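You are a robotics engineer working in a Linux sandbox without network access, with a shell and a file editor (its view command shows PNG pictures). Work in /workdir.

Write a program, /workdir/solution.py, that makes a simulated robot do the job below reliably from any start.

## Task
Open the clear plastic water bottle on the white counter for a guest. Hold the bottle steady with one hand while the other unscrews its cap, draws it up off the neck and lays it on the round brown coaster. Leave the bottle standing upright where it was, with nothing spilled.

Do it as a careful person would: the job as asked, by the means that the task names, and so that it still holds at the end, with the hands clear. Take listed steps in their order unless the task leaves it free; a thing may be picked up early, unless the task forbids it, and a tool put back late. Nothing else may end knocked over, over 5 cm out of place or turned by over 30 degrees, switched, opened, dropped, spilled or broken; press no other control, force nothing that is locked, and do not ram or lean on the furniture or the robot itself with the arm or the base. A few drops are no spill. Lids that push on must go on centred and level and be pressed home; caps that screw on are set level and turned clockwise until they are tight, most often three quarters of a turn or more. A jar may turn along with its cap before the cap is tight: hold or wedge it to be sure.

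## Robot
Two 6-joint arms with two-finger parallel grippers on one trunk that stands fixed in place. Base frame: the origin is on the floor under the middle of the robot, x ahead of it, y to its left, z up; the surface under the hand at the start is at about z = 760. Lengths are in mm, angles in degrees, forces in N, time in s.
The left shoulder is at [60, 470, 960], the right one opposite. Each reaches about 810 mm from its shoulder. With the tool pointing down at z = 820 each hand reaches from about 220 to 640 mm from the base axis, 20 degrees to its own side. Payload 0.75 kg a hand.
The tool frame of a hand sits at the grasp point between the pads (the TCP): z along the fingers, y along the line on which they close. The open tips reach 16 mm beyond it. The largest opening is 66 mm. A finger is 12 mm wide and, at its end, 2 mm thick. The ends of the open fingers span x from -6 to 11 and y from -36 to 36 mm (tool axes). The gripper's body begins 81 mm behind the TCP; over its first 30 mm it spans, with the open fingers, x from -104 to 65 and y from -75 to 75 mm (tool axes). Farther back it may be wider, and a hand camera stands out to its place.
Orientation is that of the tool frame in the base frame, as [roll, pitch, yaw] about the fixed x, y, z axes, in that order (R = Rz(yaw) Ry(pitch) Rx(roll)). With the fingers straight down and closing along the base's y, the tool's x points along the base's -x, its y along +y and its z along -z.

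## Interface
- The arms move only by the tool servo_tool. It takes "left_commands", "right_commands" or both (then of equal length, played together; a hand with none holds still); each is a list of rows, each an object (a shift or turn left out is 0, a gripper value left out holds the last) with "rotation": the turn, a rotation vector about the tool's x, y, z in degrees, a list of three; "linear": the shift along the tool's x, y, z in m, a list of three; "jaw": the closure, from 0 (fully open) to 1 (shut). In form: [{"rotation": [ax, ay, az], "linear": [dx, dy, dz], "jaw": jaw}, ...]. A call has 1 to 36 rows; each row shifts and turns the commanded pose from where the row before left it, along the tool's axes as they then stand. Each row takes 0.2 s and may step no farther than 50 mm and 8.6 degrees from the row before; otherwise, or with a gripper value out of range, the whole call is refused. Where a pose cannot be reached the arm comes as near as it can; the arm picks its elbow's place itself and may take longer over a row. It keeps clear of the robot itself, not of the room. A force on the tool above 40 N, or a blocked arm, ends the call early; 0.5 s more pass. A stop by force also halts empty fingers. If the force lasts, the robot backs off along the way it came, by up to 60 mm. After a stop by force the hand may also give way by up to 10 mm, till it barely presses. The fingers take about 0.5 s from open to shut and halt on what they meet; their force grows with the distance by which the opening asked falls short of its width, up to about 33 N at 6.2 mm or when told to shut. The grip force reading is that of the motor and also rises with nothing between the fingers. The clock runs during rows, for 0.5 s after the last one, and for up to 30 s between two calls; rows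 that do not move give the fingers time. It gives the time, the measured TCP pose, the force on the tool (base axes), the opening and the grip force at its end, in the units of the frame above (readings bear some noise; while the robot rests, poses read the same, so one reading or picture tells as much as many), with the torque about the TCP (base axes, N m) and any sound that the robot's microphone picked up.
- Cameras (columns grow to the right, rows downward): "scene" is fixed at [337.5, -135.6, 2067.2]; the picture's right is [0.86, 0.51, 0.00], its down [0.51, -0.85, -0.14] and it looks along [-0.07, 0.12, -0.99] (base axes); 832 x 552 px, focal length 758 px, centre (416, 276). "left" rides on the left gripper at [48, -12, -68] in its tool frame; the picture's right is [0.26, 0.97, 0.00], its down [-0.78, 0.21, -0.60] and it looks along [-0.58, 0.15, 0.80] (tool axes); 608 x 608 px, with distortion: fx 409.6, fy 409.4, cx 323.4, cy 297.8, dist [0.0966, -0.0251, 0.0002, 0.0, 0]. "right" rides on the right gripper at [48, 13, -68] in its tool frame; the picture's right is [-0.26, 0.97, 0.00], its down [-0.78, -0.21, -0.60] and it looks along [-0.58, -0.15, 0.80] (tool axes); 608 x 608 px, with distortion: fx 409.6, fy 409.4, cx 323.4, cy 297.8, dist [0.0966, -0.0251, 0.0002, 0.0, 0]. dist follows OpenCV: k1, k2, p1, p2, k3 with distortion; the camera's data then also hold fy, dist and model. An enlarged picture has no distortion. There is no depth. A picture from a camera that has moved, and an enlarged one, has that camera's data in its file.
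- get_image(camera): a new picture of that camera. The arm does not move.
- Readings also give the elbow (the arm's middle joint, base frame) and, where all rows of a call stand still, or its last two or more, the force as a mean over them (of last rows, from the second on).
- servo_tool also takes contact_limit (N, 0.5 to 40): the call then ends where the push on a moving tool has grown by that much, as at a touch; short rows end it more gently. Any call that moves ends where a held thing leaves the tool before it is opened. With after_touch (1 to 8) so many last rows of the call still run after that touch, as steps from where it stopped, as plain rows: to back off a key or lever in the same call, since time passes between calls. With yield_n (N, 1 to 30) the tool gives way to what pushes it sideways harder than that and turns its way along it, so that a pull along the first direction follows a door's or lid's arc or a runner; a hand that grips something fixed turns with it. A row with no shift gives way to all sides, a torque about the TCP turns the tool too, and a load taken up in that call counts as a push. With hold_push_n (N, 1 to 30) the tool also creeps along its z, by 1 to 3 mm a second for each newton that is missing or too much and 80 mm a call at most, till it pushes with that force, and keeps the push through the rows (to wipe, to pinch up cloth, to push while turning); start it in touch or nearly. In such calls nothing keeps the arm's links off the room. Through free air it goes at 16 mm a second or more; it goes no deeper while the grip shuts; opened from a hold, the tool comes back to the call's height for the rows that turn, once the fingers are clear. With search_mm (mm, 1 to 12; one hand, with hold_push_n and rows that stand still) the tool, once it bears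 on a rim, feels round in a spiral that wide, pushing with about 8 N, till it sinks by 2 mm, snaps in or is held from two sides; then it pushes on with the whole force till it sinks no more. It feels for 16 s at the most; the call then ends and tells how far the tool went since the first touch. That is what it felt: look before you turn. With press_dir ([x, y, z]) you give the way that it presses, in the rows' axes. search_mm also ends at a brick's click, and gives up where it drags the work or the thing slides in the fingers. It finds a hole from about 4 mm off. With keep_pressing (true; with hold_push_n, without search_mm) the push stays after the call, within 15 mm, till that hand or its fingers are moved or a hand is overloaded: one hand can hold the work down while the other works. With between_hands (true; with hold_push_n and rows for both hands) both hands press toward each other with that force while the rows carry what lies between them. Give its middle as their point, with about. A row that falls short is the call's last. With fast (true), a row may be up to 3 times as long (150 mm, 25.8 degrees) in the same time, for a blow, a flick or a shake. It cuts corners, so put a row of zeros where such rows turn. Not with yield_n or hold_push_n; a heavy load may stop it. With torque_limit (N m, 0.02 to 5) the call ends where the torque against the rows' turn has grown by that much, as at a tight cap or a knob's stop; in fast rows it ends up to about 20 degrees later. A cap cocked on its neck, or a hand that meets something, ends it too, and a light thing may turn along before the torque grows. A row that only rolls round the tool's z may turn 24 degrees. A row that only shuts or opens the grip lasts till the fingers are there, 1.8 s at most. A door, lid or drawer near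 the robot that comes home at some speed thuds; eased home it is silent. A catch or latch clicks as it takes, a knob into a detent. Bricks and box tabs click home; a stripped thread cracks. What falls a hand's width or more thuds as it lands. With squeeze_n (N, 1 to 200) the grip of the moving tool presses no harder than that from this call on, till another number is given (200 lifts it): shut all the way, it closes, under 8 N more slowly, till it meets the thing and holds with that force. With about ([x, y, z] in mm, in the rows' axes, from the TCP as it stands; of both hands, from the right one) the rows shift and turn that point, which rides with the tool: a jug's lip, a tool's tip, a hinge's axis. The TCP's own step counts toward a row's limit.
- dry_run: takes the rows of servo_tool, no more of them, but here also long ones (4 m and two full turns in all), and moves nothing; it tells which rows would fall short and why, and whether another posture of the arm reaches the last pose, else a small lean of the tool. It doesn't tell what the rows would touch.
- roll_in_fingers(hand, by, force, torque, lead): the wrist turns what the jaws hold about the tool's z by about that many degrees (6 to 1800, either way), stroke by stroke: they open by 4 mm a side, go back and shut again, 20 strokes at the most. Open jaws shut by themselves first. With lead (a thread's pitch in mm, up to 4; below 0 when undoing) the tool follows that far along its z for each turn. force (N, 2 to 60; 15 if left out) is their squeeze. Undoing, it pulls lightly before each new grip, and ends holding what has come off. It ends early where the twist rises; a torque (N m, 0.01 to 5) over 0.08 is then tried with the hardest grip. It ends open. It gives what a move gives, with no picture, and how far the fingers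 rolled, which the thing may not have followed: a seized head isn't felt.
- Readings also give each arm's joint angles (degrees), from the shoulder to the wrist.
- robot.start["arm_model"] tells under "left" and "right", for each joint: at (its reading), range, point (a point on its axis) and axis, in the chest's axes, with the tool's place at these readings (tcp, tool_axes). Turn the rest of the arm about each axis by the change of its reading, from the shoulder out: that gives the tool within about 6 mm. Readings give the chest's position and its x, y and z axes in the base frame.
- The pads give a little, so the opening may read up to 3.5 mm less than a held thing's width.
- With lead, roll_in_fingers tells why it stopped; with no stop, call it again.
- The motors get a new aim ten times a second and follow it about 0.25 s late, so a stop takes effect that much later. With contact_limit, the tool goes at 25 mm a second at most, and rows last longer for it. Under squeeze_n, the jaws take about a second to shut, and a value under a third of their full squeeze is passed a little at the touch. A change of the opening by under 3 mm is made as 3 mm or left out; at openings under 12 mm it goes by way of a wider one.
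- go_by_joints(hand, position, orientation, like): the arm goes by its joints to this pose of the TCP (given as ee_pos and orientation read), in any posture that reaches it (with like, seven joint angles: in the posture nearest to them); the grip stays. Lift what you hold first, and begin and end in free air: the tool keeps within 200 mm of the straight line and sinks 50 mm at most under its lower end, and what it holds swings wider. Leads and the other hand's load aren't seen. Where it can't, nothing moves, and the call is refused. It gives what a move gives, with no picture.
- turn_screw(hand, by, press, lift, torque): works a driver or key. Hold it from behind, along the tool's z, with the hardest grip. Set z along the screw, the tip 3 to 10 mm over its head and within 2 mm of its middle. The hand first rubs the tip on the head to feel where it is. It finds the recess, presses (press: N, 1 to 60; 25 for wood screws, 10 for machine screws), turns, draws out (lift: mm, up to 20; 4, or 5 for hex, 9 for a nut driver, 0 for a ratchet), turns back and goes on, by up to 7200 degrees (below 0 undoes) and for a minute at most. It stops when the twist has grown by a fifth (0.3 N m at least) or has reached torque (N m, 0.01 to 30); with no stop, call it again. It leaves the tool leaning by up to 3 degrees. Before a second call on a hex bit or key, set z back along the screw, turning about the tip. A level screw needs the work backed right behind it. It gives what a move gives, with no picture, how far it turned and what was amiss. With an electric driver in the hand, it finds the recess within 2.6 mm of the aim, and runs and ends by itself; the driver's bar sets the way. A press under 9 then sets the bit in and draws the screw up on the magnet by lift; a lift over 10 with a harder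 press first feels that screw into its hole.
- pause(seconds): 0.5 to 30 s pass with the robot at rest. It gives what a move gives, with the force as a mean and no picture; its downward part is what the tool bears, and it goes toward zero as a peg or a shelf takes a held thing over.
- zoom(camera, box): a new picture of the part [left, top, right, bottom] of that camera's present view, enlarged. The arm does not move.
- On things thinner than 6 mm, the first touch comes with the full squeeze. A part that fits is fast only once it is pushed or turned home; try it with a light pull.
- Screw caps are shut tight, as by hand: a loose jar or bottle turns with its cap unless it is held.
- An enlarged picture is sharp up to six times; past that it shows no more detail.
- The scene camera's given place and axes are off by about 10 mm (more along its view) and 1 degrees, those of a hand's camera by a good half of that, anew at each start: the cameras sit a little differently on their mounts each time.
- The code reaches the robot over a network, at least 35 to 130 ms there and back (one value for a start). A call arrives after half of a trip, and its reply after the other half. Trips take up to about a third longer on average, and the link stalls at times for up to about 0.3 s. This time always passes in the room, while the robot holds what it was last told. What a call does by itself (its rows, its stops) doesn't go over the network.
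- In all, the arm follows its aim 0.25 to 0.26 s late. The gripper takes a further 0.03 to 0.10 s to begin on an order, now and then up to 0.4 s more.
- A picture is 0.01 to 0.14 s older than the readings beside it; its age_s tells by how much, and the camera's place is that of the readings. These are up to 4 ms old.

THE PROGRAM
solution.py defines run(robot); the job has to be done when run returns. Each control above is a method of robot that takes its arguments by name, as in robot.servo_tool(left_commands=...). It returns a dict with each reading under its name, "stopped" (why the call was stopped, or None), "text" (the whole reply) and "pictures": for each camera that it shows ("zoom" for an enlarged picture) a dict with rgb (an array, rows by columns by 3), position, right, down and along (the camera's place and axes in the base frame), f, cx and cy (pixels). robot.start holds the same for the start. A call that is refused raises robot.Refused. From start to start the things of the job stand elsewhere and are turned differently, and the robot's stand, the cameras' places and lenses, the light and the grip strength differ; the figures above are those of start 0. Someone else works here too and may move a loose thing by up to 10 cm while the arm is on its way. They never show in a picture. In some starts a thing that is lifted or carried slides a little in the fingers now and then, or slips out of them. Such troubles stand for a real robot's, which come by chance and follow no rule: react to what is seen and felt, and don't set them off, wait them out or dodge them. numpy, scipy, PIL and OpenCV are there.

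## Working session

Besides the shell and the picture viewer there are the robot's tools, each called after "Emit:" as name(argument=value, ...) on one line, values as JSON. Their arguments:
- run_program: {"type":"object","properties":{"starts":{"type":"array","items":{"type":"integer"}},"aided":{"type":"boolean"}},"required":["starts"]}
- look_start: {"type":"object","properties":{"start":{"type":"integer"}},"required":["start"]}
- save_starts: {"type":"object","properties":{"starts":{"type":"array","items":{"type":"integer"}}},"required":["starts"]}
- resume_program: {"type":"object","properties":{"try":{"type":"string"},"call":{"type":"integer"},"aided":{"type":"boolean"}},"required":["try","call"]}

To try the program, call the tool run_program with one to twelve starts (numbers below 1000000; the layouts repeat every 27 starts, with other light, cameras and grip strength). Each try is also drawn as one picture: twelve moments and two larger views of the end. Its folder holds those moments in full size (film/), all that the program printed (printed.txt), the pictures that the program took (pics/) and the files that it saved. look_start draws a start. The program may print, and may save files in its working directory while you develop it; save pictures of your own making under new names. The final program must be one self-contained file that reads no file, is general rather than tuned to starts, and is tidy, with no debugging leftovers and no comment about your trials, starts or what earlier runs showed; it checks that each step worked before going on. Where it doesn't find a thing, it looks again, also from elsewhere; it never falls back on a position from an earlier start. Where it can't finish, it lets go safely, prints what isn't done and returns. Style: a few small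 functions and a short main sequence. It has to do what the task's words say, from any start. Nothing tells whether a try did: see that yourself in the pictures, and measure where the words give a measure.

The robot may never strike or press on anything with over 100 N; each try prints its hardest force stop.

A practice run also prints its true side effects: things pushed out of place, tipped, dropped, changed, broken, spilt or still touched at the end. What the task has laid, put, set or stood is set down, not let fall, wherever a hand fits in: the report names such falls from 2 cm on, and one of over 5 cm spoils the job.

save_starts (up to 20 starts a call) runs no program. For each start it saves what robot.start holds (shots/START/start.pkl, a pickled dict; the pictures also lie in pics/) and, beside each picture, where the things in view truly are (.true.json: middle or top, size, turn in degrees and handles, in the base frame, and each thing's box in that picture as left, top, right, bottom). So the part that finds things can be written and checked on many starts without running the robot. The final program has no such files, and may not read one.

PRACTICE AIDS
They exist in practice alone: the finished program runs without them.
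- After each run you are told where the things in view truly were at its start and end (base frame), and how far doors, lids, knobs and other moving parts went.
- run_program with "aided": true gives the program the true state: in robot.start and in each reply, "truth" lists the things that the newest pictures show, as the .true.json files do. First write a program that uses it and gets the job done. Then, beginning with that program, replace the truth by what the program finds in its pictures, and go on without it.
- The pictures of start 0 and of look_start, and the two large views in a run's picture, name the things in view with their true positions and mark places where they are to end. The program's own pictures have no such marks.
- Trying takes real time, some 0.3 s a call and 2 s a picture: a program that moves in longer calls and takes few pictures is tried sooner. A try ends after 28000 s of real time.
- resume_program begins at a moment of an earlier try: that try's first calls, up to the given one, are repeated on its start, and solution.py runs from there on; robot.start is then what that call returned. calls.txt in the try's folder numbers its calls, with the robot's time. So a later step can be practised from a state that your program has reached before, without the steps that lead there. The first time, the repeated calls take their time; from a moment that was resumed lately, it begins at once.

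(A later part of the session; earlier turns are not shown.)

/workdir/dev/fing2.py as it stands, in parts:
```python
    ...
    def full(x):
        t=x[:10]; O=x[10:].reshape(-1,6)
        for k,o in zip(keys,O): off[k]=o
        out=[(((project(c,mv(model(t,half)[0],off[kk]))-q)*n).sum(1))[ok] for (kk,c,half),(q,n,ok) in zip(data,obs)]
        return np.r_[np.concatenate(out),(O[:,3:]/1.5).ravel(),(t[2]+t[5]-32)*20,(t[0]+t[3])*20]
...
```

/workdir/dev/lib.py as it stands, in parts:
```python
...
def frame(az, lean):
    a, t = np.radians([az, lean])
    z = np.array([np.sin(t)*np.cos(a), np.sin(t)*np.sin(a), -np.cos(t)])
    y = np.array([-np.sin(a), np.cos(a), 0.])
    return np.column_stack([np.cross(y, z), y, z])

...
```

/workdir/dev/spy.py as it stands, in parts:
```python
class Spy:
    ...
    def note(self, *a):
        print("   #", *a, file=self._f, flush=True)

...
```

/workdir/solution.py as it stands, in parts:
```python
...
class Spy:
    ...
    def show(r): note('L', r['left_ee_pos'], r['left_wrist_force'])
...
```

```bash
cd /workdir; cat > dev/main.py <<'E'
"""Open the water bottle: one hand steadies it while the other unscrews the cap and lays it on the coaster.

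Lengths are in mm and angles in degrees, in the base frame. The arms are soft and their readings are off, so each
grasp is aimed with the hand's own camera, whose place is first measured against the fingertips that it shows.
"""
import warnings

import cv2
import numpy as np
from scipy.ndimage import map_coordinates
from scipy.optimize import least_squares
from scipy.spatial.transform import Rotation

UP = np.array([0.0, 0.0, 1.0])
LEVEL = np.zeros(3)
COUNTER_Z = 760.0
COASTER_Z, COASTER_RADIUS = COUNTER_Z + 6, 50.0
CAP_HEIGHT = 13.0
BOTTLE_TOP_Z, LOOSE_TOP_Z = COUNTER_Z + 216, COUNTER_Z + 16
CARRY_Z, CLEAR_Z = BOTTLE_TOP_Z + 65, BOTTLE_TOP_Z + 115
WORK_AREA = np.array([[180.0, -480.0], [780.0, 480.0]])
# Outlines as (radius, height from the cap's top); the ring stays on the neck.
CAP = [(13.3, 0.0), (15.0, -0.9), (15.6, -2.5), (15.8, -CAP_HEIGHT)]
RING = [(15.9, -15.0), (15.9, -19.3)]
HOLD_DEPTH = 51.0  # the bottle's body is too wide for the jaws, so it is held by its shoulder
TIP, WRIST, REACH = 16.0, 200.0, 588.0
LOOKOUTS = [(280, 330, -40), (440, 280, -100), (230, 130, 0)]  # x, y and azimuth for the left hand
ANGLES = np.radians(np.arange(0, 360, 7.5))
COMPASS = np.column_stack([np.cos(ANGLES), np.sin(ANGLES)])


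class Trouble(Exception):
    """A step did not work."""


# ---- Geometry ----

def heading(azimuth):
    return np.array([np.cos(np.radians(azimuth)), np.sin(np.radians(azimuth)), 0.0])


def turn(degrees):
    return Rotation.from_rotvec(degrees, degrees=True).as_matrix()


def apart(one, other):
    return np.linalg.norm((one - other)[:2])


def at_height(point, z):
    return np.array([point[0], point[1], z])


def tool_axes(azimuth, lean):
    """Fingers that lean from straight down toward the azimuth and close along a level line."""
    z = heading(azimuth) * np.sin(np.radians(lean)) - UP * np.cos(np.radians(lean))
    y = heading(azimuth + 90)
    return np.column_stack([np.cross(y, z), y, z])


def grip_pose(top, tilt, azimuth, lean, back=0.0):
    """The pose with the fingertips on the sides of a cap, or that far back along the fingers."""
    axes = tool_axes(azimuth, lean)
    offset = -9.5 * UP + 5 * np.sin(np.radians(lean)) * (heading(azimuth) + UP) - (TIP + back) * axes[:, 2]
    return top + turn(tilt) @ offset, turn(tilt) @ axes


# ---- Pictures ----

class View:
    """A picture with its camera's place and axes."""

    def __init__(self, picture, place=None, axes=None):
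        self.picture, self.rgb = picture, picture["rgb"]
        self.place = np.array(picture["position"]) if place is None else place
        self.axes = np.column_stack([picture[k] for k in ("right", "down", "along")]) if axes is None else axes
        self.focal = np.array([picture["f"], picture.get("fy", picture["f"])])
        self.centre = np.array([picture["cx"], picture["cy"]])
        self.k1, self.k2 = picture.get("dist", (0, 0))[:2]

    def stretch(self, flat):
        r2 = np.minimum((flat ** 2).sum(-1, keepdims=True), 2)
        return 1 + self.k1 * r2 + self.k2 * r2 ** 2

    def pixels(self, points):
        local = (points - self.place) @ self.axes
        flat = local[..., :2] / np.maximum(local[..., 2:], 1)
        return flat * self.stretch(flat) * self.focal + self.centre

    def rays(self, pixels):
        flat = seen = (pixels - self.centre) / self.focal
        for _ in range(6):
            flat = seen / self.stretch(flat)
        ways = flat @ self.axes.T[:2] + self.axes[:, 2]
        return ways / np.linalg.norm(ways, axis=-1, keepdims=True)

    def colours(self, blur):
        """Red, green and blue with the camera's colour cast taken out."""
        rgb = cv2.GaussianBlur(self.rgb.astype(np.float32), (0, 0), blur)
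        some = rgb[::4, ::4].reshape(-1, 3)
        grey = some[(some.min(1) > 0.7 * some.max(1)) & (some.max(1) > 50) & (some.max(1) < 250)]
        if len(grey) > 100:
            rgb /= np.median(grey / grey.mean(1, keepdims=True), 0)
        return rgb.transpose(2, 0, 1)


def sample(image, pixels):
    return map_coordinates(image, [pixels[..., 1], pixels[..., 0]], order=1, mode="nearest")


def finger_outline():
    """Points on the edges of the open fingertips and the edges' directions, in tool axes."""
    near, far = np.array([5.1, 33.45, 16.35]), np.array([-5.1, 33.1, 15.8])
    back, tip = np.linspace(2, 30, 10), np.linspace(0.25, 0.85, 5)
    edges = [(near, np.array([0.2, 0.43, -1]), back, -1), (near, far - near, tip, 1),
             (far, np.array([-0.343, 0.09, -1]), back, 1)]
    points, ways = [], []
    for side in (-1, 1):
        for start, way, steps, sense in edges:
            points += [(start + way * t) * [1, side, 1] for t in steps]
            ways += [way * [1, side, 1] * sense * side / np.linalg.norm(way)] * len(steps)
    return np.array(points), np.array(ways)


def fit_fingers(view):
    """The shift and turn that bring the fingertips' outline onto their picture; the view is in tool axes."""
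    grey = np.log(cv2.GaussianBlur(view.rgb.mean(2).astype(np.float32), (0, 0), 1) + 15)
    points, ways = finger_outline()
    along = view.pixels(points + ways) - view.pixels(points)
    out = along[:, ::-1] * [-1, 1] / np.linalg.norm(along, axis=1, keepdims=True)
    shifts = np.stack(np.meshgrid(*[np.arange(-19.5, 20, 1.5)] * 3), -1).reshape(-1, 1, 3)
    tried = view.pixels(points + shifts)
    contrast = np.clip(sample(grey, tried + 6 * out) - sample(grey, tried - 6 * out), -0.4, 0.4)
    error = np.append(shifts[contrast.mean(1).argmax(), 0], LEVEL)

    def drawn(e):
        return view.pixels(points @ turn(e[3:]).T + e[:3])

    for span in (9, 4):
        line = drawn(error)[:, None] + np.arange(-span, span, 0.25)[:, None] * out[:, None]
        step = np.exp(sample(grey, line + out[:, None])) - np.exp(sample(grey, line - out[:, None]))
        edge, sharp = line[np.arange(len(line)), step.argmax(1)], step.max(1) > 5
        error = least_squares(lambda e: np.append(((drawn(e) - edge) * out).sum(1) * sharp, 2 * e[3:]),
                              error, loss="cauchy").x
    return error[:3], turn(error[3:])


def blue_patches(view, near):
    """The pixels of each blue patch, joined over gaps as wide as that between cap and ring."""
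    r, g, b = view.colours(0.8)
    blue = (b - r > 0.22 * (b + 30)) & (b - g > 0.14 * (b + 30))
    _, labels, stats, _ = cv2.connectedComponentsWithStats(blue.astype(np.uint8))
    blue &= (stats[:, cv2.CC_STAT_AREA] > 25)[labels]
    bridge = int(7 * view.focal[0] / np.linalg.norm(near - view.place)) | 1
    count, labels = cv2.connectedComponents(cv2.dilate(blue.astype(np.uint8), np.ones((bridge, bridge))))
    patches = [np.argwhere((labels == i) & blue)[:, ::-1] for i in range(1, count)]
    return sorted((patch for patch in patches if len(patch) > 40), key=len, reverse=True)[:5]


def lathe(outline):
    return np.vstack([np.column_stack([r * COMPASS, np.full(len(COMPASS), z)]) for r, z in outline])


def fit_cap(view, patch, tilt, ringed):
    """Fit the cap's silhouette to a patch; gives its top's middle, its tilt and the misfit as part of its width."""
    hull = cv2.convexHull(patch.astype(np.int32))[:, 0].astype(float)
    extent = (hull @ COMPASS.T).max(0)
    width = (extent[:24] + extent[24:]).max()
    cap, ring = lathe(CAP), lathe(RING) if ringed else np.zeros((0, 3))
    ray = view.rays(hull.mean(0))
    guess = view.place + ray * view.focal[0] * 35 / width
    down = view.pixels(guess - UP) - view.pixels(guess)
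    counts = (ray[2] < 0.05) | (COMPASS @ down < 0.15 * np.linalg.norm(down))  # from below, the bottle veils the ring

    def misfit(x):
        body = np.vstack([cap, ring - UP * x[5]]) @ turn([x[3], x[4], 0]).T + x[:3]
        return np.r_[((view.pixels(body) @ COMPASS.T).max(0) - extent) * counts, (x[3:5] - tilt[:2]) / 2, x[5] / 3]

    x, bounds = np.r_[guess + 8 * UP, tilt[:2], 0], ([-np.inf] * 5 + [-1.5], np.inf)
    for loss in ("linear", "soft_l1"):
        x = least_squares(misfit, x, bounds=bounds, loss=loss, f_scale=0.7).x
    return x[:3], np.append(x[3:5], 0), np.abs(misfit(x)[:-3]).sum() / counts.sum() / width


def find_cap(view):
    """The cap's top, on the bottle or lying loose, or None."""
    found = []
    for patch in blue_patches(view, at_height(WORK_AREA.mean(0), BOTTLE_TOP_Z)):
        solid = len(patch) > 0.7 * cv2.contourArea(cv2.convexHull(patch.astype(np.int32)))
        for z in (BOTTLE_TOP_Z, LOOSE_TOP_Z) if solid else ():
            top, _, misfit = fit_cap(view, patch, LEVEL, z == BOTTLE_TOP_Z)
            place = view.place + (top - view.place) * (z - view.place[2]) / (top[2] - view.place[2])
            inside = (WORK_AREA[0] < place[:2]).all() and (place[:2] < WORK_AREA[1]).all()
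            if inside and misfit < 0.035 and abs(top[2] - z) < 90:
                found.append((misfit, place))
    return min(found, key=lambda f: f[0])[1] if found else None


def fit_rim(view, pixels, guess):
    """Fit the coaster's circle to edge pixels; gives its middle and the part of the rim that they bear out."""
    def on_plane(x):
        axes = turn([x[3], x[4], 0])
        eye, ways = (view.place - x[:3]) @ axes, rays @ axes
        return (eye - ways * eye[2] / np.minimum(ways[:, 2:], -0.01))[:, :2]

    def misfit(x):
        prior = np.append((x[2] - COASTER_Z) / 15, x[3:] / 4) * np.sqrt(len(rays) / 100)
        return np.append(np.linalg.norm(on_plane(x), axis=1) - COASTER_RADIUS, prior)

    x, rays = np.append(guess, [0, 0]), view.rays(pixels)
    rays = rays[np.linalg.norm(on_plane(x), axis=1) < COASTER_RADIUS + 30]
    for scale in (5, 1.5):
        x = least_squares(misfit, x, loss="cauchy", f_scale=scale).x
    rim = on_plane(x)[np.abs(misfit(x)[:-3]) < 2.5]
    return x[:3], len(np.unique(np.arctan2(*rim.T) // np.radians(10))) / 36


def find_coaster(view, least_match=1.35):
    """The middle of the cork disc on the plain counter, or None. A whole disc matches by 1.7."""
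    r, g, b = view.colours(1.4)
    cork = (r > 50) & (b < 0.76 * r) & (b > 0.36 * r) & (g < 0.9 * r) & (g > 0.66 * r)
    plain = (r > 75) & (b > 0.82 * r) & (b < 1.25 * r)
    grid = np.stack(np.meshgrid(*[np.arange(*span, 4) for span in WORK_AREA.T], COASTER_Z), -1)[:, :, 0]
    plan = cv2.remap(cork.astype(np.float32) - plain, view.pixels(grid).astype(np.float32), None, cv2.INTER_LINEAR)
    beyond = 4 * np.hypot(*np.mgrid[-17:18, -17:18]) - COASTER_RADIUS
    disc, surround = beyond < -4, (beyond > 4) & (beyond < 18)
    match = cv2.filter2D(plan, -1, disc / disc.sum() - 0.7 * surround / surround.sum(), borderType=cv2.BORDER_CONSTANT)
    if match.max() < least_match:
        return None
    edge = cork & (cv2.erode(cork.astype(np.uint8), None) == 0) & (cv2.dilate(plain.astype(np.uint8), np.ones((7, 7))) > 0)
    middle, rim_seen = fit_rim(view, np.argwhere(edge)[:, ::-1], grid.reshape(-1, 3)[match.argmax()])
    return middle if rim_seen > 0.4 and abs(middle[2] - COASTER_Z) < 60 else None


# ---- An arm ----

class Arm:
    """One arm with its camera. Its aim is the commanded pose, which the soft arm trails."""

    def __init__(self, robot, side, readings):
        self.robot, self.side, self.readings = robot, side, readings
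        self.sign = 1 if side == "left" else -1
        self.shoulder = np.add(readings["arm_model"][side]["point"][1], readings["chest position"])
        self.aim = self.home = pos, axes = self.pose
        self.home_joints = self.read("joint angles")
        self.tilt = LEVEL  # how far from upright things seem to this arm
        view = View(readings["pictures"][side])
        view = View(view.picture, axes.T @ (view.place - pos), axes.T @ view.axes)
        shift, twist = fit_fingers(view)
        self.eye = twist.T @ (view.place - shift), twist.T @ view.axes

    def read(self, name):
        return self.readings[f"{self.side}_{name}"]

    @property
    def pose(self):
        axes = Rotation.from_euler("xyz", self.read("orientation"), degrees=True).as_matrix()
        return np.array(self.read("ee_pos")), axes

    def look(self):
        picture = self.robot.get_image(camera=self.side)["pictures"][self.side]
        pos, axes = self.pose
        return View(picture, pos + axes @ self.eye[0], axes @ self.eye[1])

    def bearing(self, point):
        return np.degrees(np.arctan2(*(point - self.shoulder)[1::-1]))

    def reaches(self, pos, axes):
        return np.linalg.norm(pos - WRIST * axes[:, 2] - self.shoulder) < REACH

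    def rows(self, aims, step, spin):
        rows = []
        for (pos, axes), (goal, facing) in zip([self.aim] + aims, aims):
            twist = Rotation.from_matrix(axes.T @ facing).as_rotvec(degrees=True)
            count = int(max(np.linalg.norm(goal - pos) / step, np.linalg.norm(twist) / spin)) + 1
            for i in range(count):
                shift = (axes @ turn(twist * i / count)).T @ (goal - pos) / count
                rows.append({"linear": (shift / 1000).tolist(), "rotation": (twist / count).tolist()})
        return rows

    def can_follow(self, aims):
        reply = self.robot.dry_run(**{f"{self.side}_commands": self.rows(aims, 80, 30)})
        return "fall short" not in reply["text"]

    def play(self, rows, **options):
        for first in range(0, len(rows), 36):
            self.readings.update(self.robot.servo_tool(**{f"{self.side}_commands": rows[first:first + 36]}, **options))
            if self.readings["stopped"]:
                self.aim = self.pose
                raise Trouble(f"the {self.side} arm was stopped ({self.readings['stopped']})")

    def follow(self, aims, step=25, spin=6):
        self.play(self.rows(aims, step, spin))
        self.aim = aims[-1]

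    def aim_for(self, pos, axes):
        """The aim that gives this pose if the arm trails as it does now."""
        now, facing = self.pose
        return self.aim[0] + pos - now, axes @ facing.T @ self.aim[1]

    def move(self, pos, axes):
        self.follow([self.aim_for(pos, axes)])

    def come_in(self, pos, axes):
        """Go to a pose with a run-up along the fingers, so that the joints' friction always acts alike."""
        pos, axes = self.aim_for(pos, axes)
        self.follow([(pos - 25 * axes[:, 2], axes), (pos, axes)], step=10)

    def back_off(self, distance):
        self.follow([(self.aim[0] - distance * self.aim[1][:, 2], self.aim[1])], step=15)

    def rise_to(self, z):
        pos, axes = self.pose
        if pos[2] < z - 10:
            self.move(at_height(pos, z), axes)

    def creep(self, way, seconds):
        """Push lightly along a direction; gives how far the hand went."""
        before = self.pose[0]
        self.play([{}] * int(5 * seconds), hold_push_n=2, press_dir=(self.pose[1].T @ way).tolist())
        return (self.pose[0] - before) @ way

    def jaws(self, closure):
        self.play([{"jaw": closure}, {}])

    def swing_to(self, pos, axes, like):
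        with warnings.catch_warnings():
            warnings.simplefilter("ignore")  # a level hand is at gimbal lock, which does no harm
            angles = Rotation.from_matrix(axes).as_euler("xyz", degrees=True).tolist()
        self.readings.update(self.robot.go_by_joints(hand=self.side, position=pos.tolist(), orientation=angles, like=like))
        self.aim = pos, axes

    def holds_cap(self):
        return 26 < self.read("opening") < 36

    def withdraw(self):
        """Let go, draw back and return to where the arm started."""
        if self.aim is not self.home:
            self.jaws(0)
            if self.pose[0][2] < CARRY_Z:
                self.back_off(70)
            self.rise_to(CLEAR_Z)
            self.swing_to(*self.home, self.home_joints)
            self.aim, self.tilt = self.home, LEVEL


# ---- Looking for things ----

def scene_view(robot):
    return View(robot.get_image(camera="scene")["pictures"]["scene"])


def close_ups(robot, scene):
    """An enlarged view of each blue patch that the scene camera shows."""
    size = np.array(scene.rgb.shape[1::-1])
    for patch in blue_patches(scene, at_height(WORK_AREA.mean(0), BOTTLE_TOP_Z)):
        corner = np.clip(patch.mean(0) - size / 10, 0, size * 0.8)
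        box = np.append(corner, corner + size / 5).astype(int).tolist()
        yield View(robot.zoom(camera="scene", box=box)["pictures"]["zoom"])


def sightings(robot, arms):
    """(cap, coaster) as each camera shows them, first from here and then with the hands at their lookouts."""
    for lookout in [None] + LOOKOUTS:
        for arm in arms if lookout else ():
            x, y, azimuth = lookout
            arm.move(np.array([x, y * arm.sign, CLEAR_Z]), tool_axes(azimuth * arm.sign, 0))
        scene = scene_view(robot)
        yield next((cap for cap in map(find_cap, close_ups(robot, scene)) if cap is not None), None), find_coaster(scene)
        for arm in arms:
            view = arm.look()
            yield find_cap(view), find_coaster(view)


def survey(robot, arms):
    """The cap's top and the coaster's middle; for a loose cap from one camera if any shows both."""
    cap = coaster = None
    for seen_cap, seen_coaster in sightings(robot, arms):
        if seen_cap is not None and seen_coaster is not None:
            return seen_cap, seen_coaster
        cap = seen_cap if cap is None else cap
        coaster = seen_coaster if coaster is None else coaster
        if cap is not None and coaster is not None and cap[2] == BOTTLE_TOP_Z:
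            break
    if cap is None or coaster is None:
        raise Trouble(f"no camera shows the {'cap' if cap is None else 'coaster'}")
    return cap, coaster


def sight_cap(arm, near, slack):
    """The cap's top as this hand's camera shows it, no farther than slack from where it is expected."""
    view, ringed = arm.look(), near[2] > (BOTTLE_TOP_Z + COUNTER_Z) / 2
    for patch in blue_patches(view, near):
        top, tilt, misfit = fit_cap(view, patch, arm.tilt, ringed)
        if misfit < (0.015 if ringed else 0.025) and np.linalg.norm(top - near) < slack and np.abs(tilt).max() < 14:
            arm.tilt = tilt
            return top
    raise Trouble("the cap is not where it was seen before")


def close_in(arm, cap, pose_at, tolerance):
    """Come in to pose_at(cap) till the camera shows the hand there, then shut the jaws."""
    for _ in range(6):
        arm.come_in(*pose_at(cap))
        cap = sight_cap(arm, cap, 20)
        pos, axes = pose_at(cap)
        miss = (np.abs(axes.T @ (pos - arm.pose[0])) / tolerance).max()
        if miss < 1:
            break
    if miss > 2.5:
        raise Trouble(f"the {arm.side} hand does not settle at its grip")
    arm.jaws(1)
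    return cap


# ---- Opening the bottle ----

def share_out(arms, cap, coaster):
    """(holder, turner): the hand on the coaster's side turns the cap unless the other reaches far better."""
    def stretch(arm):
        crosses = arm.sign * (coaster[1] - cap[1]) < 0
        return max(apart(cap, arm.shoulder), apart(coaster, arm.shoulder)) + 200 * crosses

    return sorted(arms, key=stretch, reverse=True)


def plan_swing(turner, cap, holder_azimuth):
    """The least lean that lets the hand swing well round the cap clear of the holder, and the swing's azimuths."""
    clear = [a for a in turner.bearing(cap) + np.arange(-40, 41, 5) if abs(a - holder_azimuth) > 75]
    swings = {lean: [a for a in clear if turner.reaches(*grip_pose(cap, LEVEL, a, lean))] for lean in range(30, 80, 5)}
    lean = max(swings, key=lambda lean: min(len(swings[lean]), 14))
    if len(swings[lean]) < 5:
        raise Trouble("the cap is out of reach")
    return lean, np.linspace(swings[lean][0], swings[lean][-1], 5)


def hold_bottle(holder, turner, cap):
    """Take the bottle by its shoulder with a level hand; gives that hand's azimuth and the cap as the turner sees it."""
    azimuth = holder.bearing(cap) - 12 * holder.sign
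    level = tool_axes(azimuth, 90)
    holder.swing_to(at_height(cap - 130 * heading(azimuth), CLEAR_Z), level, [abs(azimuth), 0, 0, 135, 0, -55, 0])
    for slack in (170, 30):
        lean, swing = plan_swing(turner, cap, azimuth)
        turner.move(*grip_pose(at_height(cap, BOTTLE_TOP_Z), LEVEL, swing[2], lean, 130))
        cap = sight_cap(turner, cap, slack)
        if slack > 30:
            holder.move(at_height(cap - 100 * heading(azimuth), CLEAR_Z), level)
    holder.move(at_height(cap - 90 * heading(azimuth), BOTTLE_TOP_Z - 5), level)

    def pose_at(top, back=0):
        axes = turn(holder.tilt) @ level
        return top + HOLD_DEPTH * axes[:, 0] - back * axes[:, 2], axes

    top = sight_cap(holder, cap, 60)
    holder.come_in(*pose_at(top, 40))
    close_in(holder, sight_cap(holder, top, 25), pose_at, [3, 1.5, 4])
    if not 36 < holder.read("opening") < 54:
        raise Trouble("the bottle is not in the hand")
    return azimuth, cap


def rehearse(turner, cap, lean, swing):
    """Swing the open hand round above the cap and note the aims that keep it on the cap's axis."""
    for back in (70, 25):
        turner.move(*grip_pose(cap, turner.tilt, swing[0], lean, back))
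        cap = sight_cap(turner, cap, 35)
    first = cap, turner.tilt
    aims = [turner.aim_for(*grip_pose(cap, turner.tilt, swing[0], lean))]
    for before, azimuth in zip(swing, swing[1:]):
        old, new = (grip_pose(cap, turner.tilt, a, lean, 25) for a in (before, azimuth))
        turner.follow([(turner.aim[0] + new[0] - old[0], new[1] @ old[1].T @ turner.aim[1])])
        cap = sight_cap(turner, cap, 25)
        aims.append(turner.aim_for(*grip_pose(cap, turner.tilt, azimuth, lean)))
    return first, [(pos - aims[0][0], axes @ aims[0][1].T) for pos, axes in aims[1:]]


def unscrew(turner, cap, lean, swing):
    """Turn the cap stroke by stroke till a light pull draws it off the neck."""
    (cap, tilt), stroke = rehearse(turner, cap, lean, swing)
    for _ in range(int(800 / (swing[-1] - swing[0]))):
        turner.tilt = tilt
        turner.move(*grip_pose(cap, tilt, swing[0], lean, 30))
        cap = close_in(turner, cap, lambda top: grip_pose(top, tilt, swing[0], lean), 1.8)
        if turner.holds_cap():
            pos, axes = turner.aim
            turner.follow([(pos + shift, twist @ axes) for shift, twist in stroke], spin=4)
            if turner.creep(turn(tilt) @ UP, 3) > 9 and turner.holds_cap():
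                turner.creep(turn(tilt) @ UP, 1.5)
                return
        turner.jaws(0)
        turner.back_off(25)
    raise Trouble("the cap does not come off")


# ---- Moving the cap ----

def way_down(arm, top, bottle, most_lean):
    """(azimuth, lean) with which the hand gets to a cap on the counter clear of the bottle and the robot, or None."""
    ways = [(arm.bearing(top) + arm.sign * side, lean) for lean in (min(most_lean, 40), 20, 40)
            for side in (30, -30, 50, -50, 70, -70)]
    for azimuth, lean in ways:
        over, down = grip_pose(top, LEVEL, azimuth, lean, 130), grip_pose(top - 15 * UP, LEVEL, azimuth, lean)
        path = [(at_height(over[0], CARRY_Z), over[1]), over, down]
        clear = bottle is None or apart(bottle, top - 60 * heading(azimuth)) > 140
        if clear and arm.reaches(*down) and arm.can_follow(path):
            return azimuth, lean
    return None


def hover(arm, top, way):
    """Travel above the bottle's height, then come down to where the camera shows the spot."""
    pos, axes = grip_pose(top, LEVEL, *way, 130)
    arm.rise_to(CARRY_Z)
    arm.move(at_height(pos, CARRY_Z), axes)
    arm.move(pos, axes)


def pick_up(arms, cap, coaster, bottle):
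    """Take a loose cap off the counter; gives the hand that has it and its lean."""
    for arm in sorted(arms, key=lambda arm: apart(coaster, arm.shoulder)):
        way = way_down(arm, cap, bottle, 30)
        if way:
            hover(arm, cap, way)
            cap = sight_cap(arm, cap, 70)
            arm.move(*grip_pose(cap, LEVEL, *way, 45))
            close_in(arm, sight_cap(arm, cap, 30), lambda top: grip_pose(top, LEVEL, *way), 2.0)
            if not arm.holds_cap():
                raise Trouble("the loose cap is not in the hand")
            arm.back_off(60)
            return arm, way[1]
    raise Trouble("the loose cap is out of reach")


def set_down(arm, top, way):
    """Lower the cap till it bears on what is under it, and let go."""
    arm.move(*grip_pose(top + 20 * UP, LEVEL, *way))
    for seconds in (2, 1, 1, 1, 1):
        if arm.creep(-UP, seconds) < 2:
            break
    arm.jaws(0)


def lay_cap(arm, lean, coaster, bottle):
    """Lay the cap on the coaster, or else on the counter where both hands reach it."""
    for _ in range(4):
        way = way_down(arm, coaster + CAP_HEIGHT * UP, bottle, lean)
        if way is None:
            break
        hover(arm, at_height(coaster, LOOSE_TOP_Z), way)
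        for back in (80, None):
            seen = find_coaster(arm.look(), 0.9)
            if seen is None or apart(seen, coaster) > 50:
                break
            coaster = seen
            if back is None:
                return set_down(arm, coaster + CAP_HEIGHT * UP, way)
            arm.move(*grip_pose(coaster + CAP_HEIGHT * UP, LEVEL, *way, back))
        if seen is None:
            seen = find_coaster(scene_view(arm.robot))
        coaster = coaster if seen is None else seen
    for spot in np.array([[350, -60, LOOSE_TOP_Z], [350, 60, LOOSE_TOP_Z], [450, 0, LOOSE_TOP_Z]]):
        way = way_down(arm, spot, bottle, lean)
        if way:
            hover(arm, spot, way)
            return set_down(arm, spot, way)
    raise Trouble("there is no way down for the cap")


def run(robot):
    readings = dict(robot.start)
    arms = [Arm(robot, side, readings) for side in ("left", "right")]
    bottle, problem = None, "it was not seen there"
    for _ in range(7):
        try:
            cap, coaster = survey(robot, arms)
            if cap[2] == BOTTLE_TOP_Z:
                holder, hand = share_out(arms, cap, coaster)
                azimuth, bottle = hold_bottle(holder, hand, cap)
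                lean, swing = plan_swing(hand, bottle, azimuth)
                unscrew(hand, bottle, lean, swing)
            elif apart(cap, coaster) > COASTER_RADIUS - 14:
                hand, lean = pick_up(arms, cap, coaster, bottle)
            else:
                print("Done: the bottle is open and its cap lies on the coaster.")
                return
            lay_cap(hand, lean, coaster, bottle)
        except (Trouble, robot.Refused) as trouble:
            problem = trouble
        for arm in sorted(arms, key=lambda arm: arm.pose[1][2, 2]):
            arm.withdraw()
    print(f"Not done: the cap is not on the coaster, as {problem}.")
E
cat > dev/tail.py <<'E'


_run = run


def run(robot):
    spy = Spy(robot)
    def short(v):
        if isinstance(v, (tuple, list)): return '(' + ', '.join(short(x) for x in v) + ')'
        if isinstance(v, Arm): return v.side
        if isinstance(v, float): return f'{v:.3g}'
        return str(v)
    def wrap(name, show=lambda a, r: short(r)):
        f = globals()[name]
        def g(*a, **k):
            r = f(*a, **k); spy.note(name, show(a, r)); return r
        globals()[name] = g
    for n in ('fit_cap', 'find_cap', 'fit_rim', 'find_coaster', 'survey', 'share_out', 'plan_swing', 'way_down'): wrap(n)
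    init = Trouble.__init__
    def tinit(self, m): spy.note('TROUBLE', m); print(f'[{spy._n}] trouble:', m); Exception.__init__(self, m)
    Trouble.__init__ = tinit
    _run(spy)
E
cat > dev/mk.sh <<'E'
cd /workdir; cat dev/main.py dev/spy.py dev/tail.py > solution.py
E
sh dev/mk.sh; python -c "import solution"; wc -l dev/main.py
```

```text
591 dev/main.py
```

Emit:
run_program(starts=[15], aided=true)

```text
start 15: the program ran to its end; ended at 133 s after 90 calls; force stops 0; side effects: none; picture: runs/012_start15/film.png
truly, at the start (base frame, mm): water bottle middle [452.0, -6.0, 866.0], turned -144.0 degrees; coaster middle [438.0, -180.0, 763.0], turned 40.0 degrees; lid middle [452.0, -6.0, 970.0], turned -144.0 degrees; used clear glass middle [600.0, 180.0, 819.0], turned 0.0 degrees; amber glass middle [590.0, 320.0, 821.0], turned 20.0 degrees
truly, at the end (base frame, mm): water bottle middle [447.0, -13.0, 866.0], turned -143.0 degrees; coaster middle [432.0, -174.0, 763.0], turned 40.0 degrees; lid middle [429.0, -169.0, 772.0], turned 83.0 degrees; used clear glass middle [600.0, 180.0, 819.0], turned 0.0 degrees; amber glass middle [590.0, 320.0, 821.0], turned 20.0 degrees
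Done: the bottle is open and its cap lies on the coaster.
```

```bash
cd /workdir; cat > dev/lg.sh <<'E'
grep -v ' get_i' /workdir/runs/$1/log.txt | sed -e 's/  */ /g' -e 's/\[ /[/g' -e 's/servo //' -e 's/Tz=[^ ]* //' | cut -c1-${2:-130}
E
sh dev/lg.sh 012_start15 | grep -v fit_cap | head -100
```

```text
2 zoom scene | w [452 -6 866] y-144 t0 | l [452 -6 970] y-144 t0 4.97 times; it has an f, cx and cy of its own
 # find_cap [437.3 -14. 976. ]
 # find_coaster None
 # find_cap None
 # find_coaster None
 # find_cap None
 # fit_rim ([429.4 -172.7 753.9], 1)
 # find_coaster [429.4 -172.7 753.9]
 # survey ([437.3 -14. 976. ], [429.4 -172.7 753.9])
 # share_out (left, right)
5 go_by left t=4 p=[383.6 99.3 1074.1] F=[10 -10 -3] o=66.0 g=0.1 | w [452 -6 866] y-144 t0 | l [452 -6 970] y-144 t0 
 # plan_swing (30, [15.4 34.1 52.9 71.6 90.4])
6 rx11 t=7 p=[391.9 -73.5 1097.2] F=[-11 -12 -7] o=66.0 g=0.1 | w [452 -6 866] y-144 t0 | l [452 -6 970] y-144 t0 
8 lx2 t=9 p=[409.4 103.8 1099.8] F=[-10 6 2] o=66.0 g=0.0 | w [452 -6 866] y-144 t0 | l [452 -6 970] y-144 t0 
 # plan_swing (30, [15.3 34. 52.8 71.5 90.3])
9 rx2 t=10 p=[416.5 -45.6 1095.8] F=[-12 -13 -10] o=66.0 g=0.1 | w [452 -6 866] y-144 t0 | l [452 -6 970] y-144 t0 
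11 lx6 t=12 p=[416.8 89.3 975.4] F=[1 1 5] o=66.0 g=0.1 | w [452 -6 866] y-144 t0 | l [452 -6 970] y-144 t0 
13 lx9 t=14 p=[416.3 22.5 938.9] F=[-8 9 6] o=66.0 g=0.2 | w [452 -6 866] y-144 t0 | l [452 -6 970] y-144 t0 
15 lx5 t=16 p=[435.2 -7.9 937.8] F=[-8 11 5] o=66.0 g=0.0 | w [452 -6 866] y-144 t0 | l [452 -6 970] y-144 t0 
17 lx2 jaw=1.00 t=18 p=[436.1 -9. 937.9] F=[-7 9 3] o=43.7 g=33.1 | w [452 -6 867] y-144 t0 | l [452 -7 970] y-144 t0 
 # plan_swing (30, [15.5 34.3 53. 71.8 90.5])
18 rx7 t=20 p=[414.6 -10.6 1043. ] F=[-11 -18 -6] o=66.0 g=0.0 | w [452 -7 867] y-144 t0 | l [453 -7 970] y-144 t0 
20 rx2 t=21 p=[434. -6.6 1009. ] F=[1 2 6] o=66.0 g=0.2 | w [452 -7 867] y-144 t0 | l [453 -7 970] y-144 t0 
22 rx4 t=23 p=[439.8 -11.1 983.2] F=[14 19 2] o=66.0 g=0.1 | w [452 -7 867] y-144 t0 | l [453 -7 970] y-144 t0 
24 rx4 t=24 p=[443.9 -15.4 983.4] F=[10 13 -1] o=66.0 g=0.1 | w [452 -7 867] y-144 t0 | l [453 -7 970] y-144 t0 
26 rx4 t=26 p=[447.1 -21.3 1003.4] F=[-15 -12 -4] o=66.0 g=0.1 | w [452 -7 867] y-144 t0 | l [453 -8 970] y-144 t0 
28 rx4 t=27 p=[453.1 -21.6 1002. ] F=[-18 -13 -4] o=66.0 g=0.0 | w [452 -7 867] y-144 t0 | l [453 -8 970] y-144 t0 
30 rx13 t=31 p=[435. -12.8 1011.2] F=[-11 -18 -4] o=66.0 g=0.2 | w [452 -7 867] y-144 t1 | l [453 -8 970] y-144 t1 
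31 rx4 t=32 p=[446.5 -6. 985.7] F=[-12 -17 -3] o=66.0 g=0.1 | w [453 -7 867] y-144 t1 | l [453 -8 970] y-144 t1 
33 rx6 t=34 p=[449.9 -7.7 985.7] F=[-12 -16 -2] o=66.0 g=0.0 | w [453 -7 867] y-144 t1 | l [453 -8 970] y-144 t1 
35 rx2 jaw=1.00 t=36 p=[450.5 -7. 985.8] F=[-12 -16 -1] o=30.4 g=32.8 | w [453 -7 867] y-144 t0 | l [453 -8 970] y-144 t0 
36 rx20 t=40 p=[455.2 -9.3 992.4] F=[-21 -15 -4] o=30.4 g=32.7 | w [451 -8 867] y-143 t1 | l [453 -8 971] y-68 t1 
37 rx15 hold_push_n=2 t=44 p=[454.1 -10.5 993.5] F=[-25 -18 -12] o=30.4 g=32.8 | w [448 -10 868] y-144 t2 | l [452 -10 972] y-67 t
38 rx2 jaw=0.00 t=45 p=[456.5 -10.1 998.4] F=[-7 -5 -6] o=65.5 g=0.0 | w [448 -10 867] y-143 t2 | l [452 -10 971] y-67 t2 
39 rx2 t=46 p=[461. -24.1 1007.1] F=[15 13 0] o=65.5 g=0.0 | w [448 -10 867] y-143 t2 | l [452 -10 971] y-67 t2 
40 rx13 t=49 p=[432.4 -18.1 1035.2] F=[-10 -18 -7] o=65.5 g=0.0 | w [448 -10 867] y-143 t2 | l [452 -10 971] y-67 t2 
41 rx6 t=51 p=[448.3 -7.2 986. ] F=[-13 -14 -3] o=65.5 g=0.1 | w [448 -10 867] y-143 t2 | l [452 -10 971] y-67 t2 
43 rx6 t=53 p=[449.2 -9.9 987.2] F=[-11 -15 -2] o=65.5 g=0.0 | w [448 -9 867] y-143 t2 | l [452 -10 971] y-67 t2 
45 rx2 jaw=1.00 t=54 p=[449.6 -8.7 987.1] F=[0 2 6] o=30.4 g=32.6 | w [449 -9 867] y-143 t2 | l [452 -9 971] y-67 t2 
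46 rx20 t=59 p=[453.4 -10.5 993.2] F=[-22 -14 -8] o=30.4 g=32.8 | w [448 -10 867] y-144 t1 | l [451 -10 972] y10 t1 
47 rx15 hold_push_n=2 t=63 p=[453.4 -10.6 993.3] F=[-12 -7 -6] o=30.4 g=32.9 | w [448 -10 867] y-144 t2 | l [451 -10 972] y10 t2 
48 rx2 jaw=0.00 t=64 p=[455.8 -11.8 995.1] F=[-12 -8 -4] o=65.5 g=0.1 | w [448 -10 867] y-144 t2 | l [451 -10 972] y10 t2 
49 rx2 t=65 p=[460.2 -25.3 1001.3] F=[13 12 -1] o=65.5 g=0.1 | w [448 -10 867] y-144 t2 | l [451 -10 972] y10 t2 
50 rx13 t=68 p=[431.8 -19.8 1035.5] F=[-12 -18 -7] o=65.5 g=0.0 | w [448 -10 867] y-144 t2 | l [451 -10 972] y10 t2 
51 rx6 t=70 p=[445.9 -8.2 986.1] F=[-13 -16 -2] o=65.5 g=0.1 | w [448 -10 867] y-144 t2 | l [451 -10 972] y10 t2 
53 rx6 t=72 p=[447.6 -10.5 988.5] F=[-11 -16 -2] o=65.5 g=0.1 | w [448 -10 867] y-144 t2 | l [451 -10 972] y10 t2 
55 rx2 jaw=1.00 t=74 p=[448.8 -9.3 988.9] F=[-6 -9 2] o=30.4 g=33.2 | w [448 -10 867] y-143 t2 | l [451 -10 972] y10 t2 
56 rx20 t=79 p=[452.5 -11.2 995.1] F=[-20 -13 -10] o=30.4 g=33.5 | w [448 -11 867] y-144 t1 | l [450 -11 973] y87 t1 
57 rx15 hold_push_n=2 t=82 p=[452.1 -11.8 995.6] F=[-23 -15 -16] o=30.4 g=32.9 | w [446 -12 867] y-144 t2 | l [449 -11 973] y87 t2
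58 rx2 jaw=0.00 t=84 p=[455. -12.3 999.8] F=[-6 -5 -6] o=65.5 g=0.0 | w [446 -11 867] y-144 t2 | l [450 -11 973] y87 t2 
59 rx2 t=85 p=[459. -26.3 1007.6] F=[11 10 -2] o=65.5 g=0.0 | w [447 -11 867] y-144 t2 | l [450 -11 973] y87 t2 
60 rx13 t=88 p=[430.4 -19.4 1037. ] F=[-11 -19 -7] o=65.5 g=0.0 | w [447 -11 867] y-144 t2 | l [450 -11 973] y87 t2 
61 rx6 t=90 p=[445.8 -9.2 987.7] F=[-11 -14 -1] o=65.5 g=0.1 | w [447 -11 867] y-144 t2 | l [450 -11 973] y87 t2 
63 rx2 jaw=1.00 t=91 p=[447.4 -9.3 988. ] F=[-9 -14 0] o=30.4 g=33.0 | w [447 -11 867] y-143 t2 | l [451 -10 973] y87 t2 
64 rx20 t=96 p=[452.5 -11.1 1000.1] F=[-18 -15 -5] o=30.4 g=33.2 | w [449 -11 867] y-143 t2 | l [450 -9 980] y164 t1 
65 rx15 hold_push_n=2 t=100 p=[451.8 -14.1 1031.1] F=[-17 -12 -8] o=30.4 g=32.7 | w [449 -11 867] y-143 t2 | l [450 -13 1011] y164
66 rx7 hold_push_n=2 t=102 p=[451.1 -15.7 1048.4] F=[-18 -13 -8] o=30.4 g=33.0 | w [449 -11 867] y-143 t2 | l [449 -14 1028] y163 
67 dry_r rx7 | w [449 -11 867] y-143 t2 | l [450 -14 1028] y163 t1 every row is in reach
 # way_down (8.83, 30)
68 rx14 t=105 p=[363.2 -181. 1036.8] F=[10 11 1] o=30.4 g=33.2 | w [449 -11 867] y-143 t2 | l [368 -185 1024] y80 t7 
69 rx6 t=107 p=[357.5 -185.5 907.9] F=[1 1 7] o=30.4 g=33.1 | w [449 -11 867] y-143 t2 | l [363 -187 895] y81 t4 
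 # fit_rim ([432.1 -172.4 764.2], 0.806)
 # find_coaster [432.1 -172.4 764.2]
71 rx3 t=109 p=[383.8 -181.7 851. ] F=[-8 -8 4] o=30.4 g=33.0 | w [449 -11 867] y-143 t2 | l [389 -183 838] y82 t6 
 # fit_rim ([434.2 -176.4 765. ], 0.75)
 # find_coaster [434.2 -176.4 765. ]
73 rx3 t=110 p=[428.5 -176.1 804.4] F=[-8 -7 5] o=30.4 g=32.7 | w [449 -11 867] y-143 t2 | l [433 -177 791] y82 t6 
74 rx10 hold_push_n=2 t=113 p=[430.7 -175.2 790.1] F=[-8 -7 6] o=30.4 g=33.3 | w [449 -11 867] y-143 t2 | l [435 -176 777] y82 t6 
75 rx5 hold_push_n=2 t=114 p=[432. -174.5 787.3] F=[-6 -4 9] o=30.4 g=33.6 | w [449 -11 867] y-143 t2 | l [437 -175 774] y82 t6 
76 rx5 hold_push_n=2 t=116 p=[432.3 -174.3 787.3] F=[-6 -4 9] o=30.4 g=33.2 | w [449 -11 867] y-143 t2 | l [437 -175 774] y82 t6 
77 rx2 jaw=0.00 t=117 p=[433.6 -174. 786.3] F=[-3 -1 6] o=65.5 g=0.0 | w [449 -11 867] y-143 t2 | l [436 -167 772] y82 t0 
78 rx2 jaw=0.00 t=118 p=[433.6 -173.9 786.2] F=[-3 -2 7] o=65.5 g=0.0 | w [449 -11 867] y-143 t2 | l [436 -167 772] y82 t0 
79 rx5 t=120 p=[397.7 -181.1 831.1] F=[10 8 -8] o=65.5 g=0.1 | w [449 -11 867] y-143 t2 | l [429 -169 772] y83 t0 
80 rx11 t=122 p=[398.7 -180.1 1087.2] F=[3 1 -7] o=65.5 g=0.1 | w [449 -11 867] y-143 t2 | l [429 -169 772] y83 t0 
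81 go_by right t=124 p=[262.3 -128.7 1074.9] F=[-7 -12 -8] o=65.5 g=0.2 | w [449 -11 867] y-143 t2 | l [429 -169 772] y83 t0 
82 lx2 jaw=0.00 t=125 p=[435.3 -11.8 940.1] F=[1 -1 4] o=66.0 g=0.1 | w [447 -13 866] y-143 t0 | l [429 -169 772] y83 t0 
83 lx5 t=127 p=[404.7 50. 922. ] F=[8 -8 -10] o=66.0 g=0.1 | w [447 -13 866] y-143 t0 | l [429 -169 772] y83 t0 
84 lx7 t=129 p=[407.3 48.9 1087.4] F=[0 -1 -9] o=66.0 g=0.0 | w [447 -13 866] y-143 t0 | l [429 -169 772] y83 t0 
85 go_by left t=132 p=[315.5 163.4 1074. ] F=[-9 12 -9] o=66.0 g=0.1 | w [447 -13 866] y-143 t0 | l [429 -169 772] y83 t0 
87 zoom scene | w [447 -13 866] y-143 t0 | l [429 -169 772] y83 t0 4.97 times; it has an f, cx and cy of its own
 # find_cap None
88 zoom scene | w [447 -13 866] y-143 t0 | l [429 -169 772] y83 t0 4.98 times; it has an f, cx and cy of its own
 # find_cap None
 # find_coaster None
 # find_cap None
 # find_coaster None
 # find_cap [419.2 -161.8 776. ]
 # fit_rim ([423.8 -166.6 754.8], 1)
 # find_coaster [423.8 -166.6 754.8]
 # survey ([419.2 -161.8 776. ], [423.8 -166.6 754.8])
```

View /workdir/runs/012_start15/film.png

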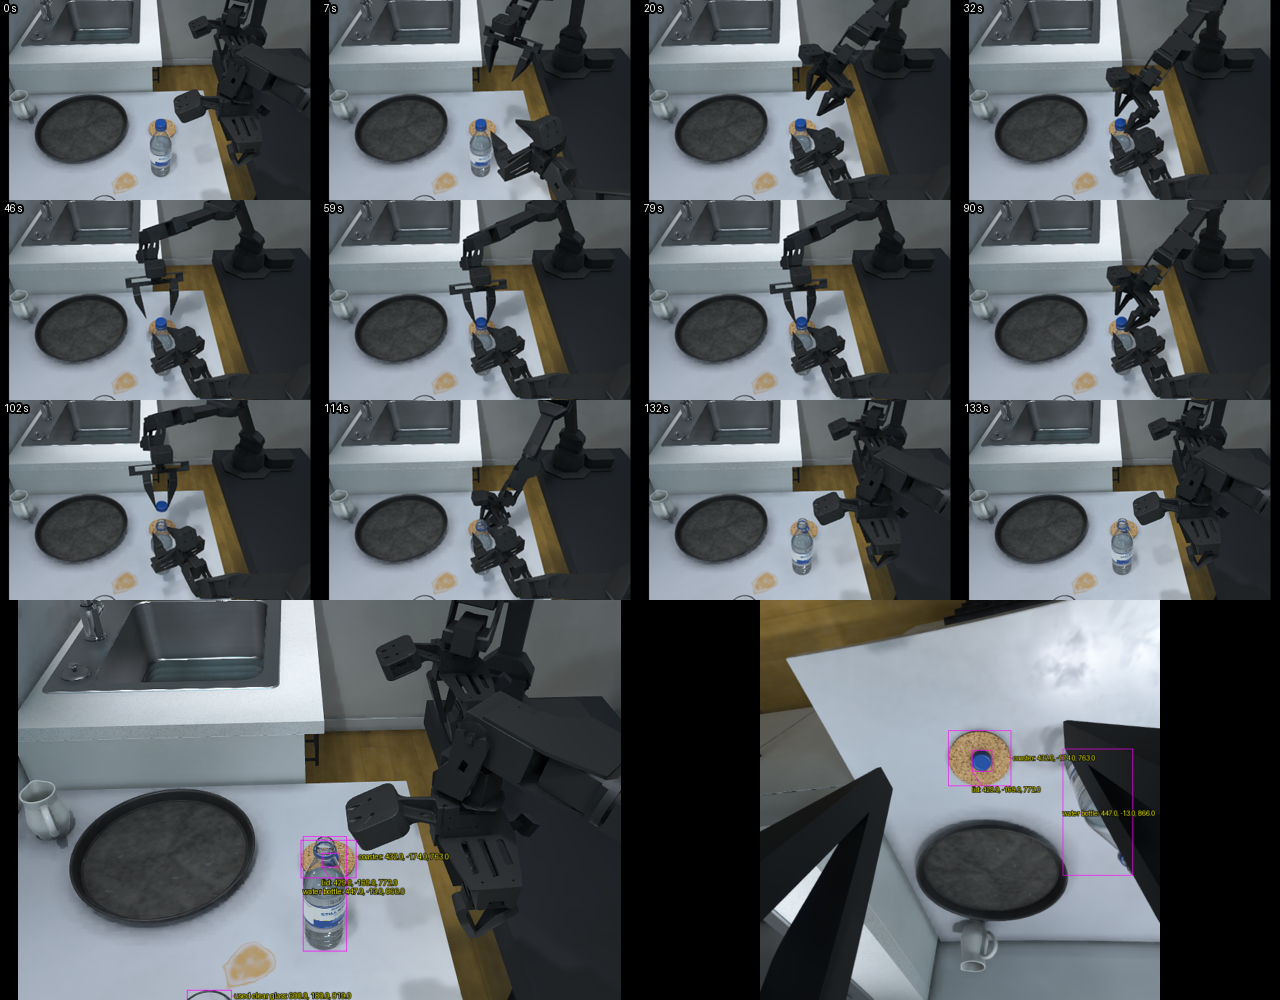

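```bash
cd /workdir; python - <<'E'
s=open('dev/main.py').read()
s=s.replace('''    def back_off(self, distance):
        self.follow([(self.aim[0] - distance * self.aim[1][:, 2], self.aim[1])], step=15)
''','''    def back_off(self, back, up=0):
        """Rise, then draw back along the fingers."""
        pos, axes = self.aim
        self.follow([(pos + up * UP, axes), (pos + up * UP - back * axes[:, 2], axes)], step=15)
''')
s=s.replace("                self.back_off(70)\n","                self.back_off(70, up=35)\n")
s=s.replace('''            break
    arm.jaws(0)
''','''            break
    arm.jaws(0.35)
    arm.back_off(0, up=40)
''')
open('dev/main.py','w').write(s)
E
sh dev/mk.sh
```

```text
(no output)
```

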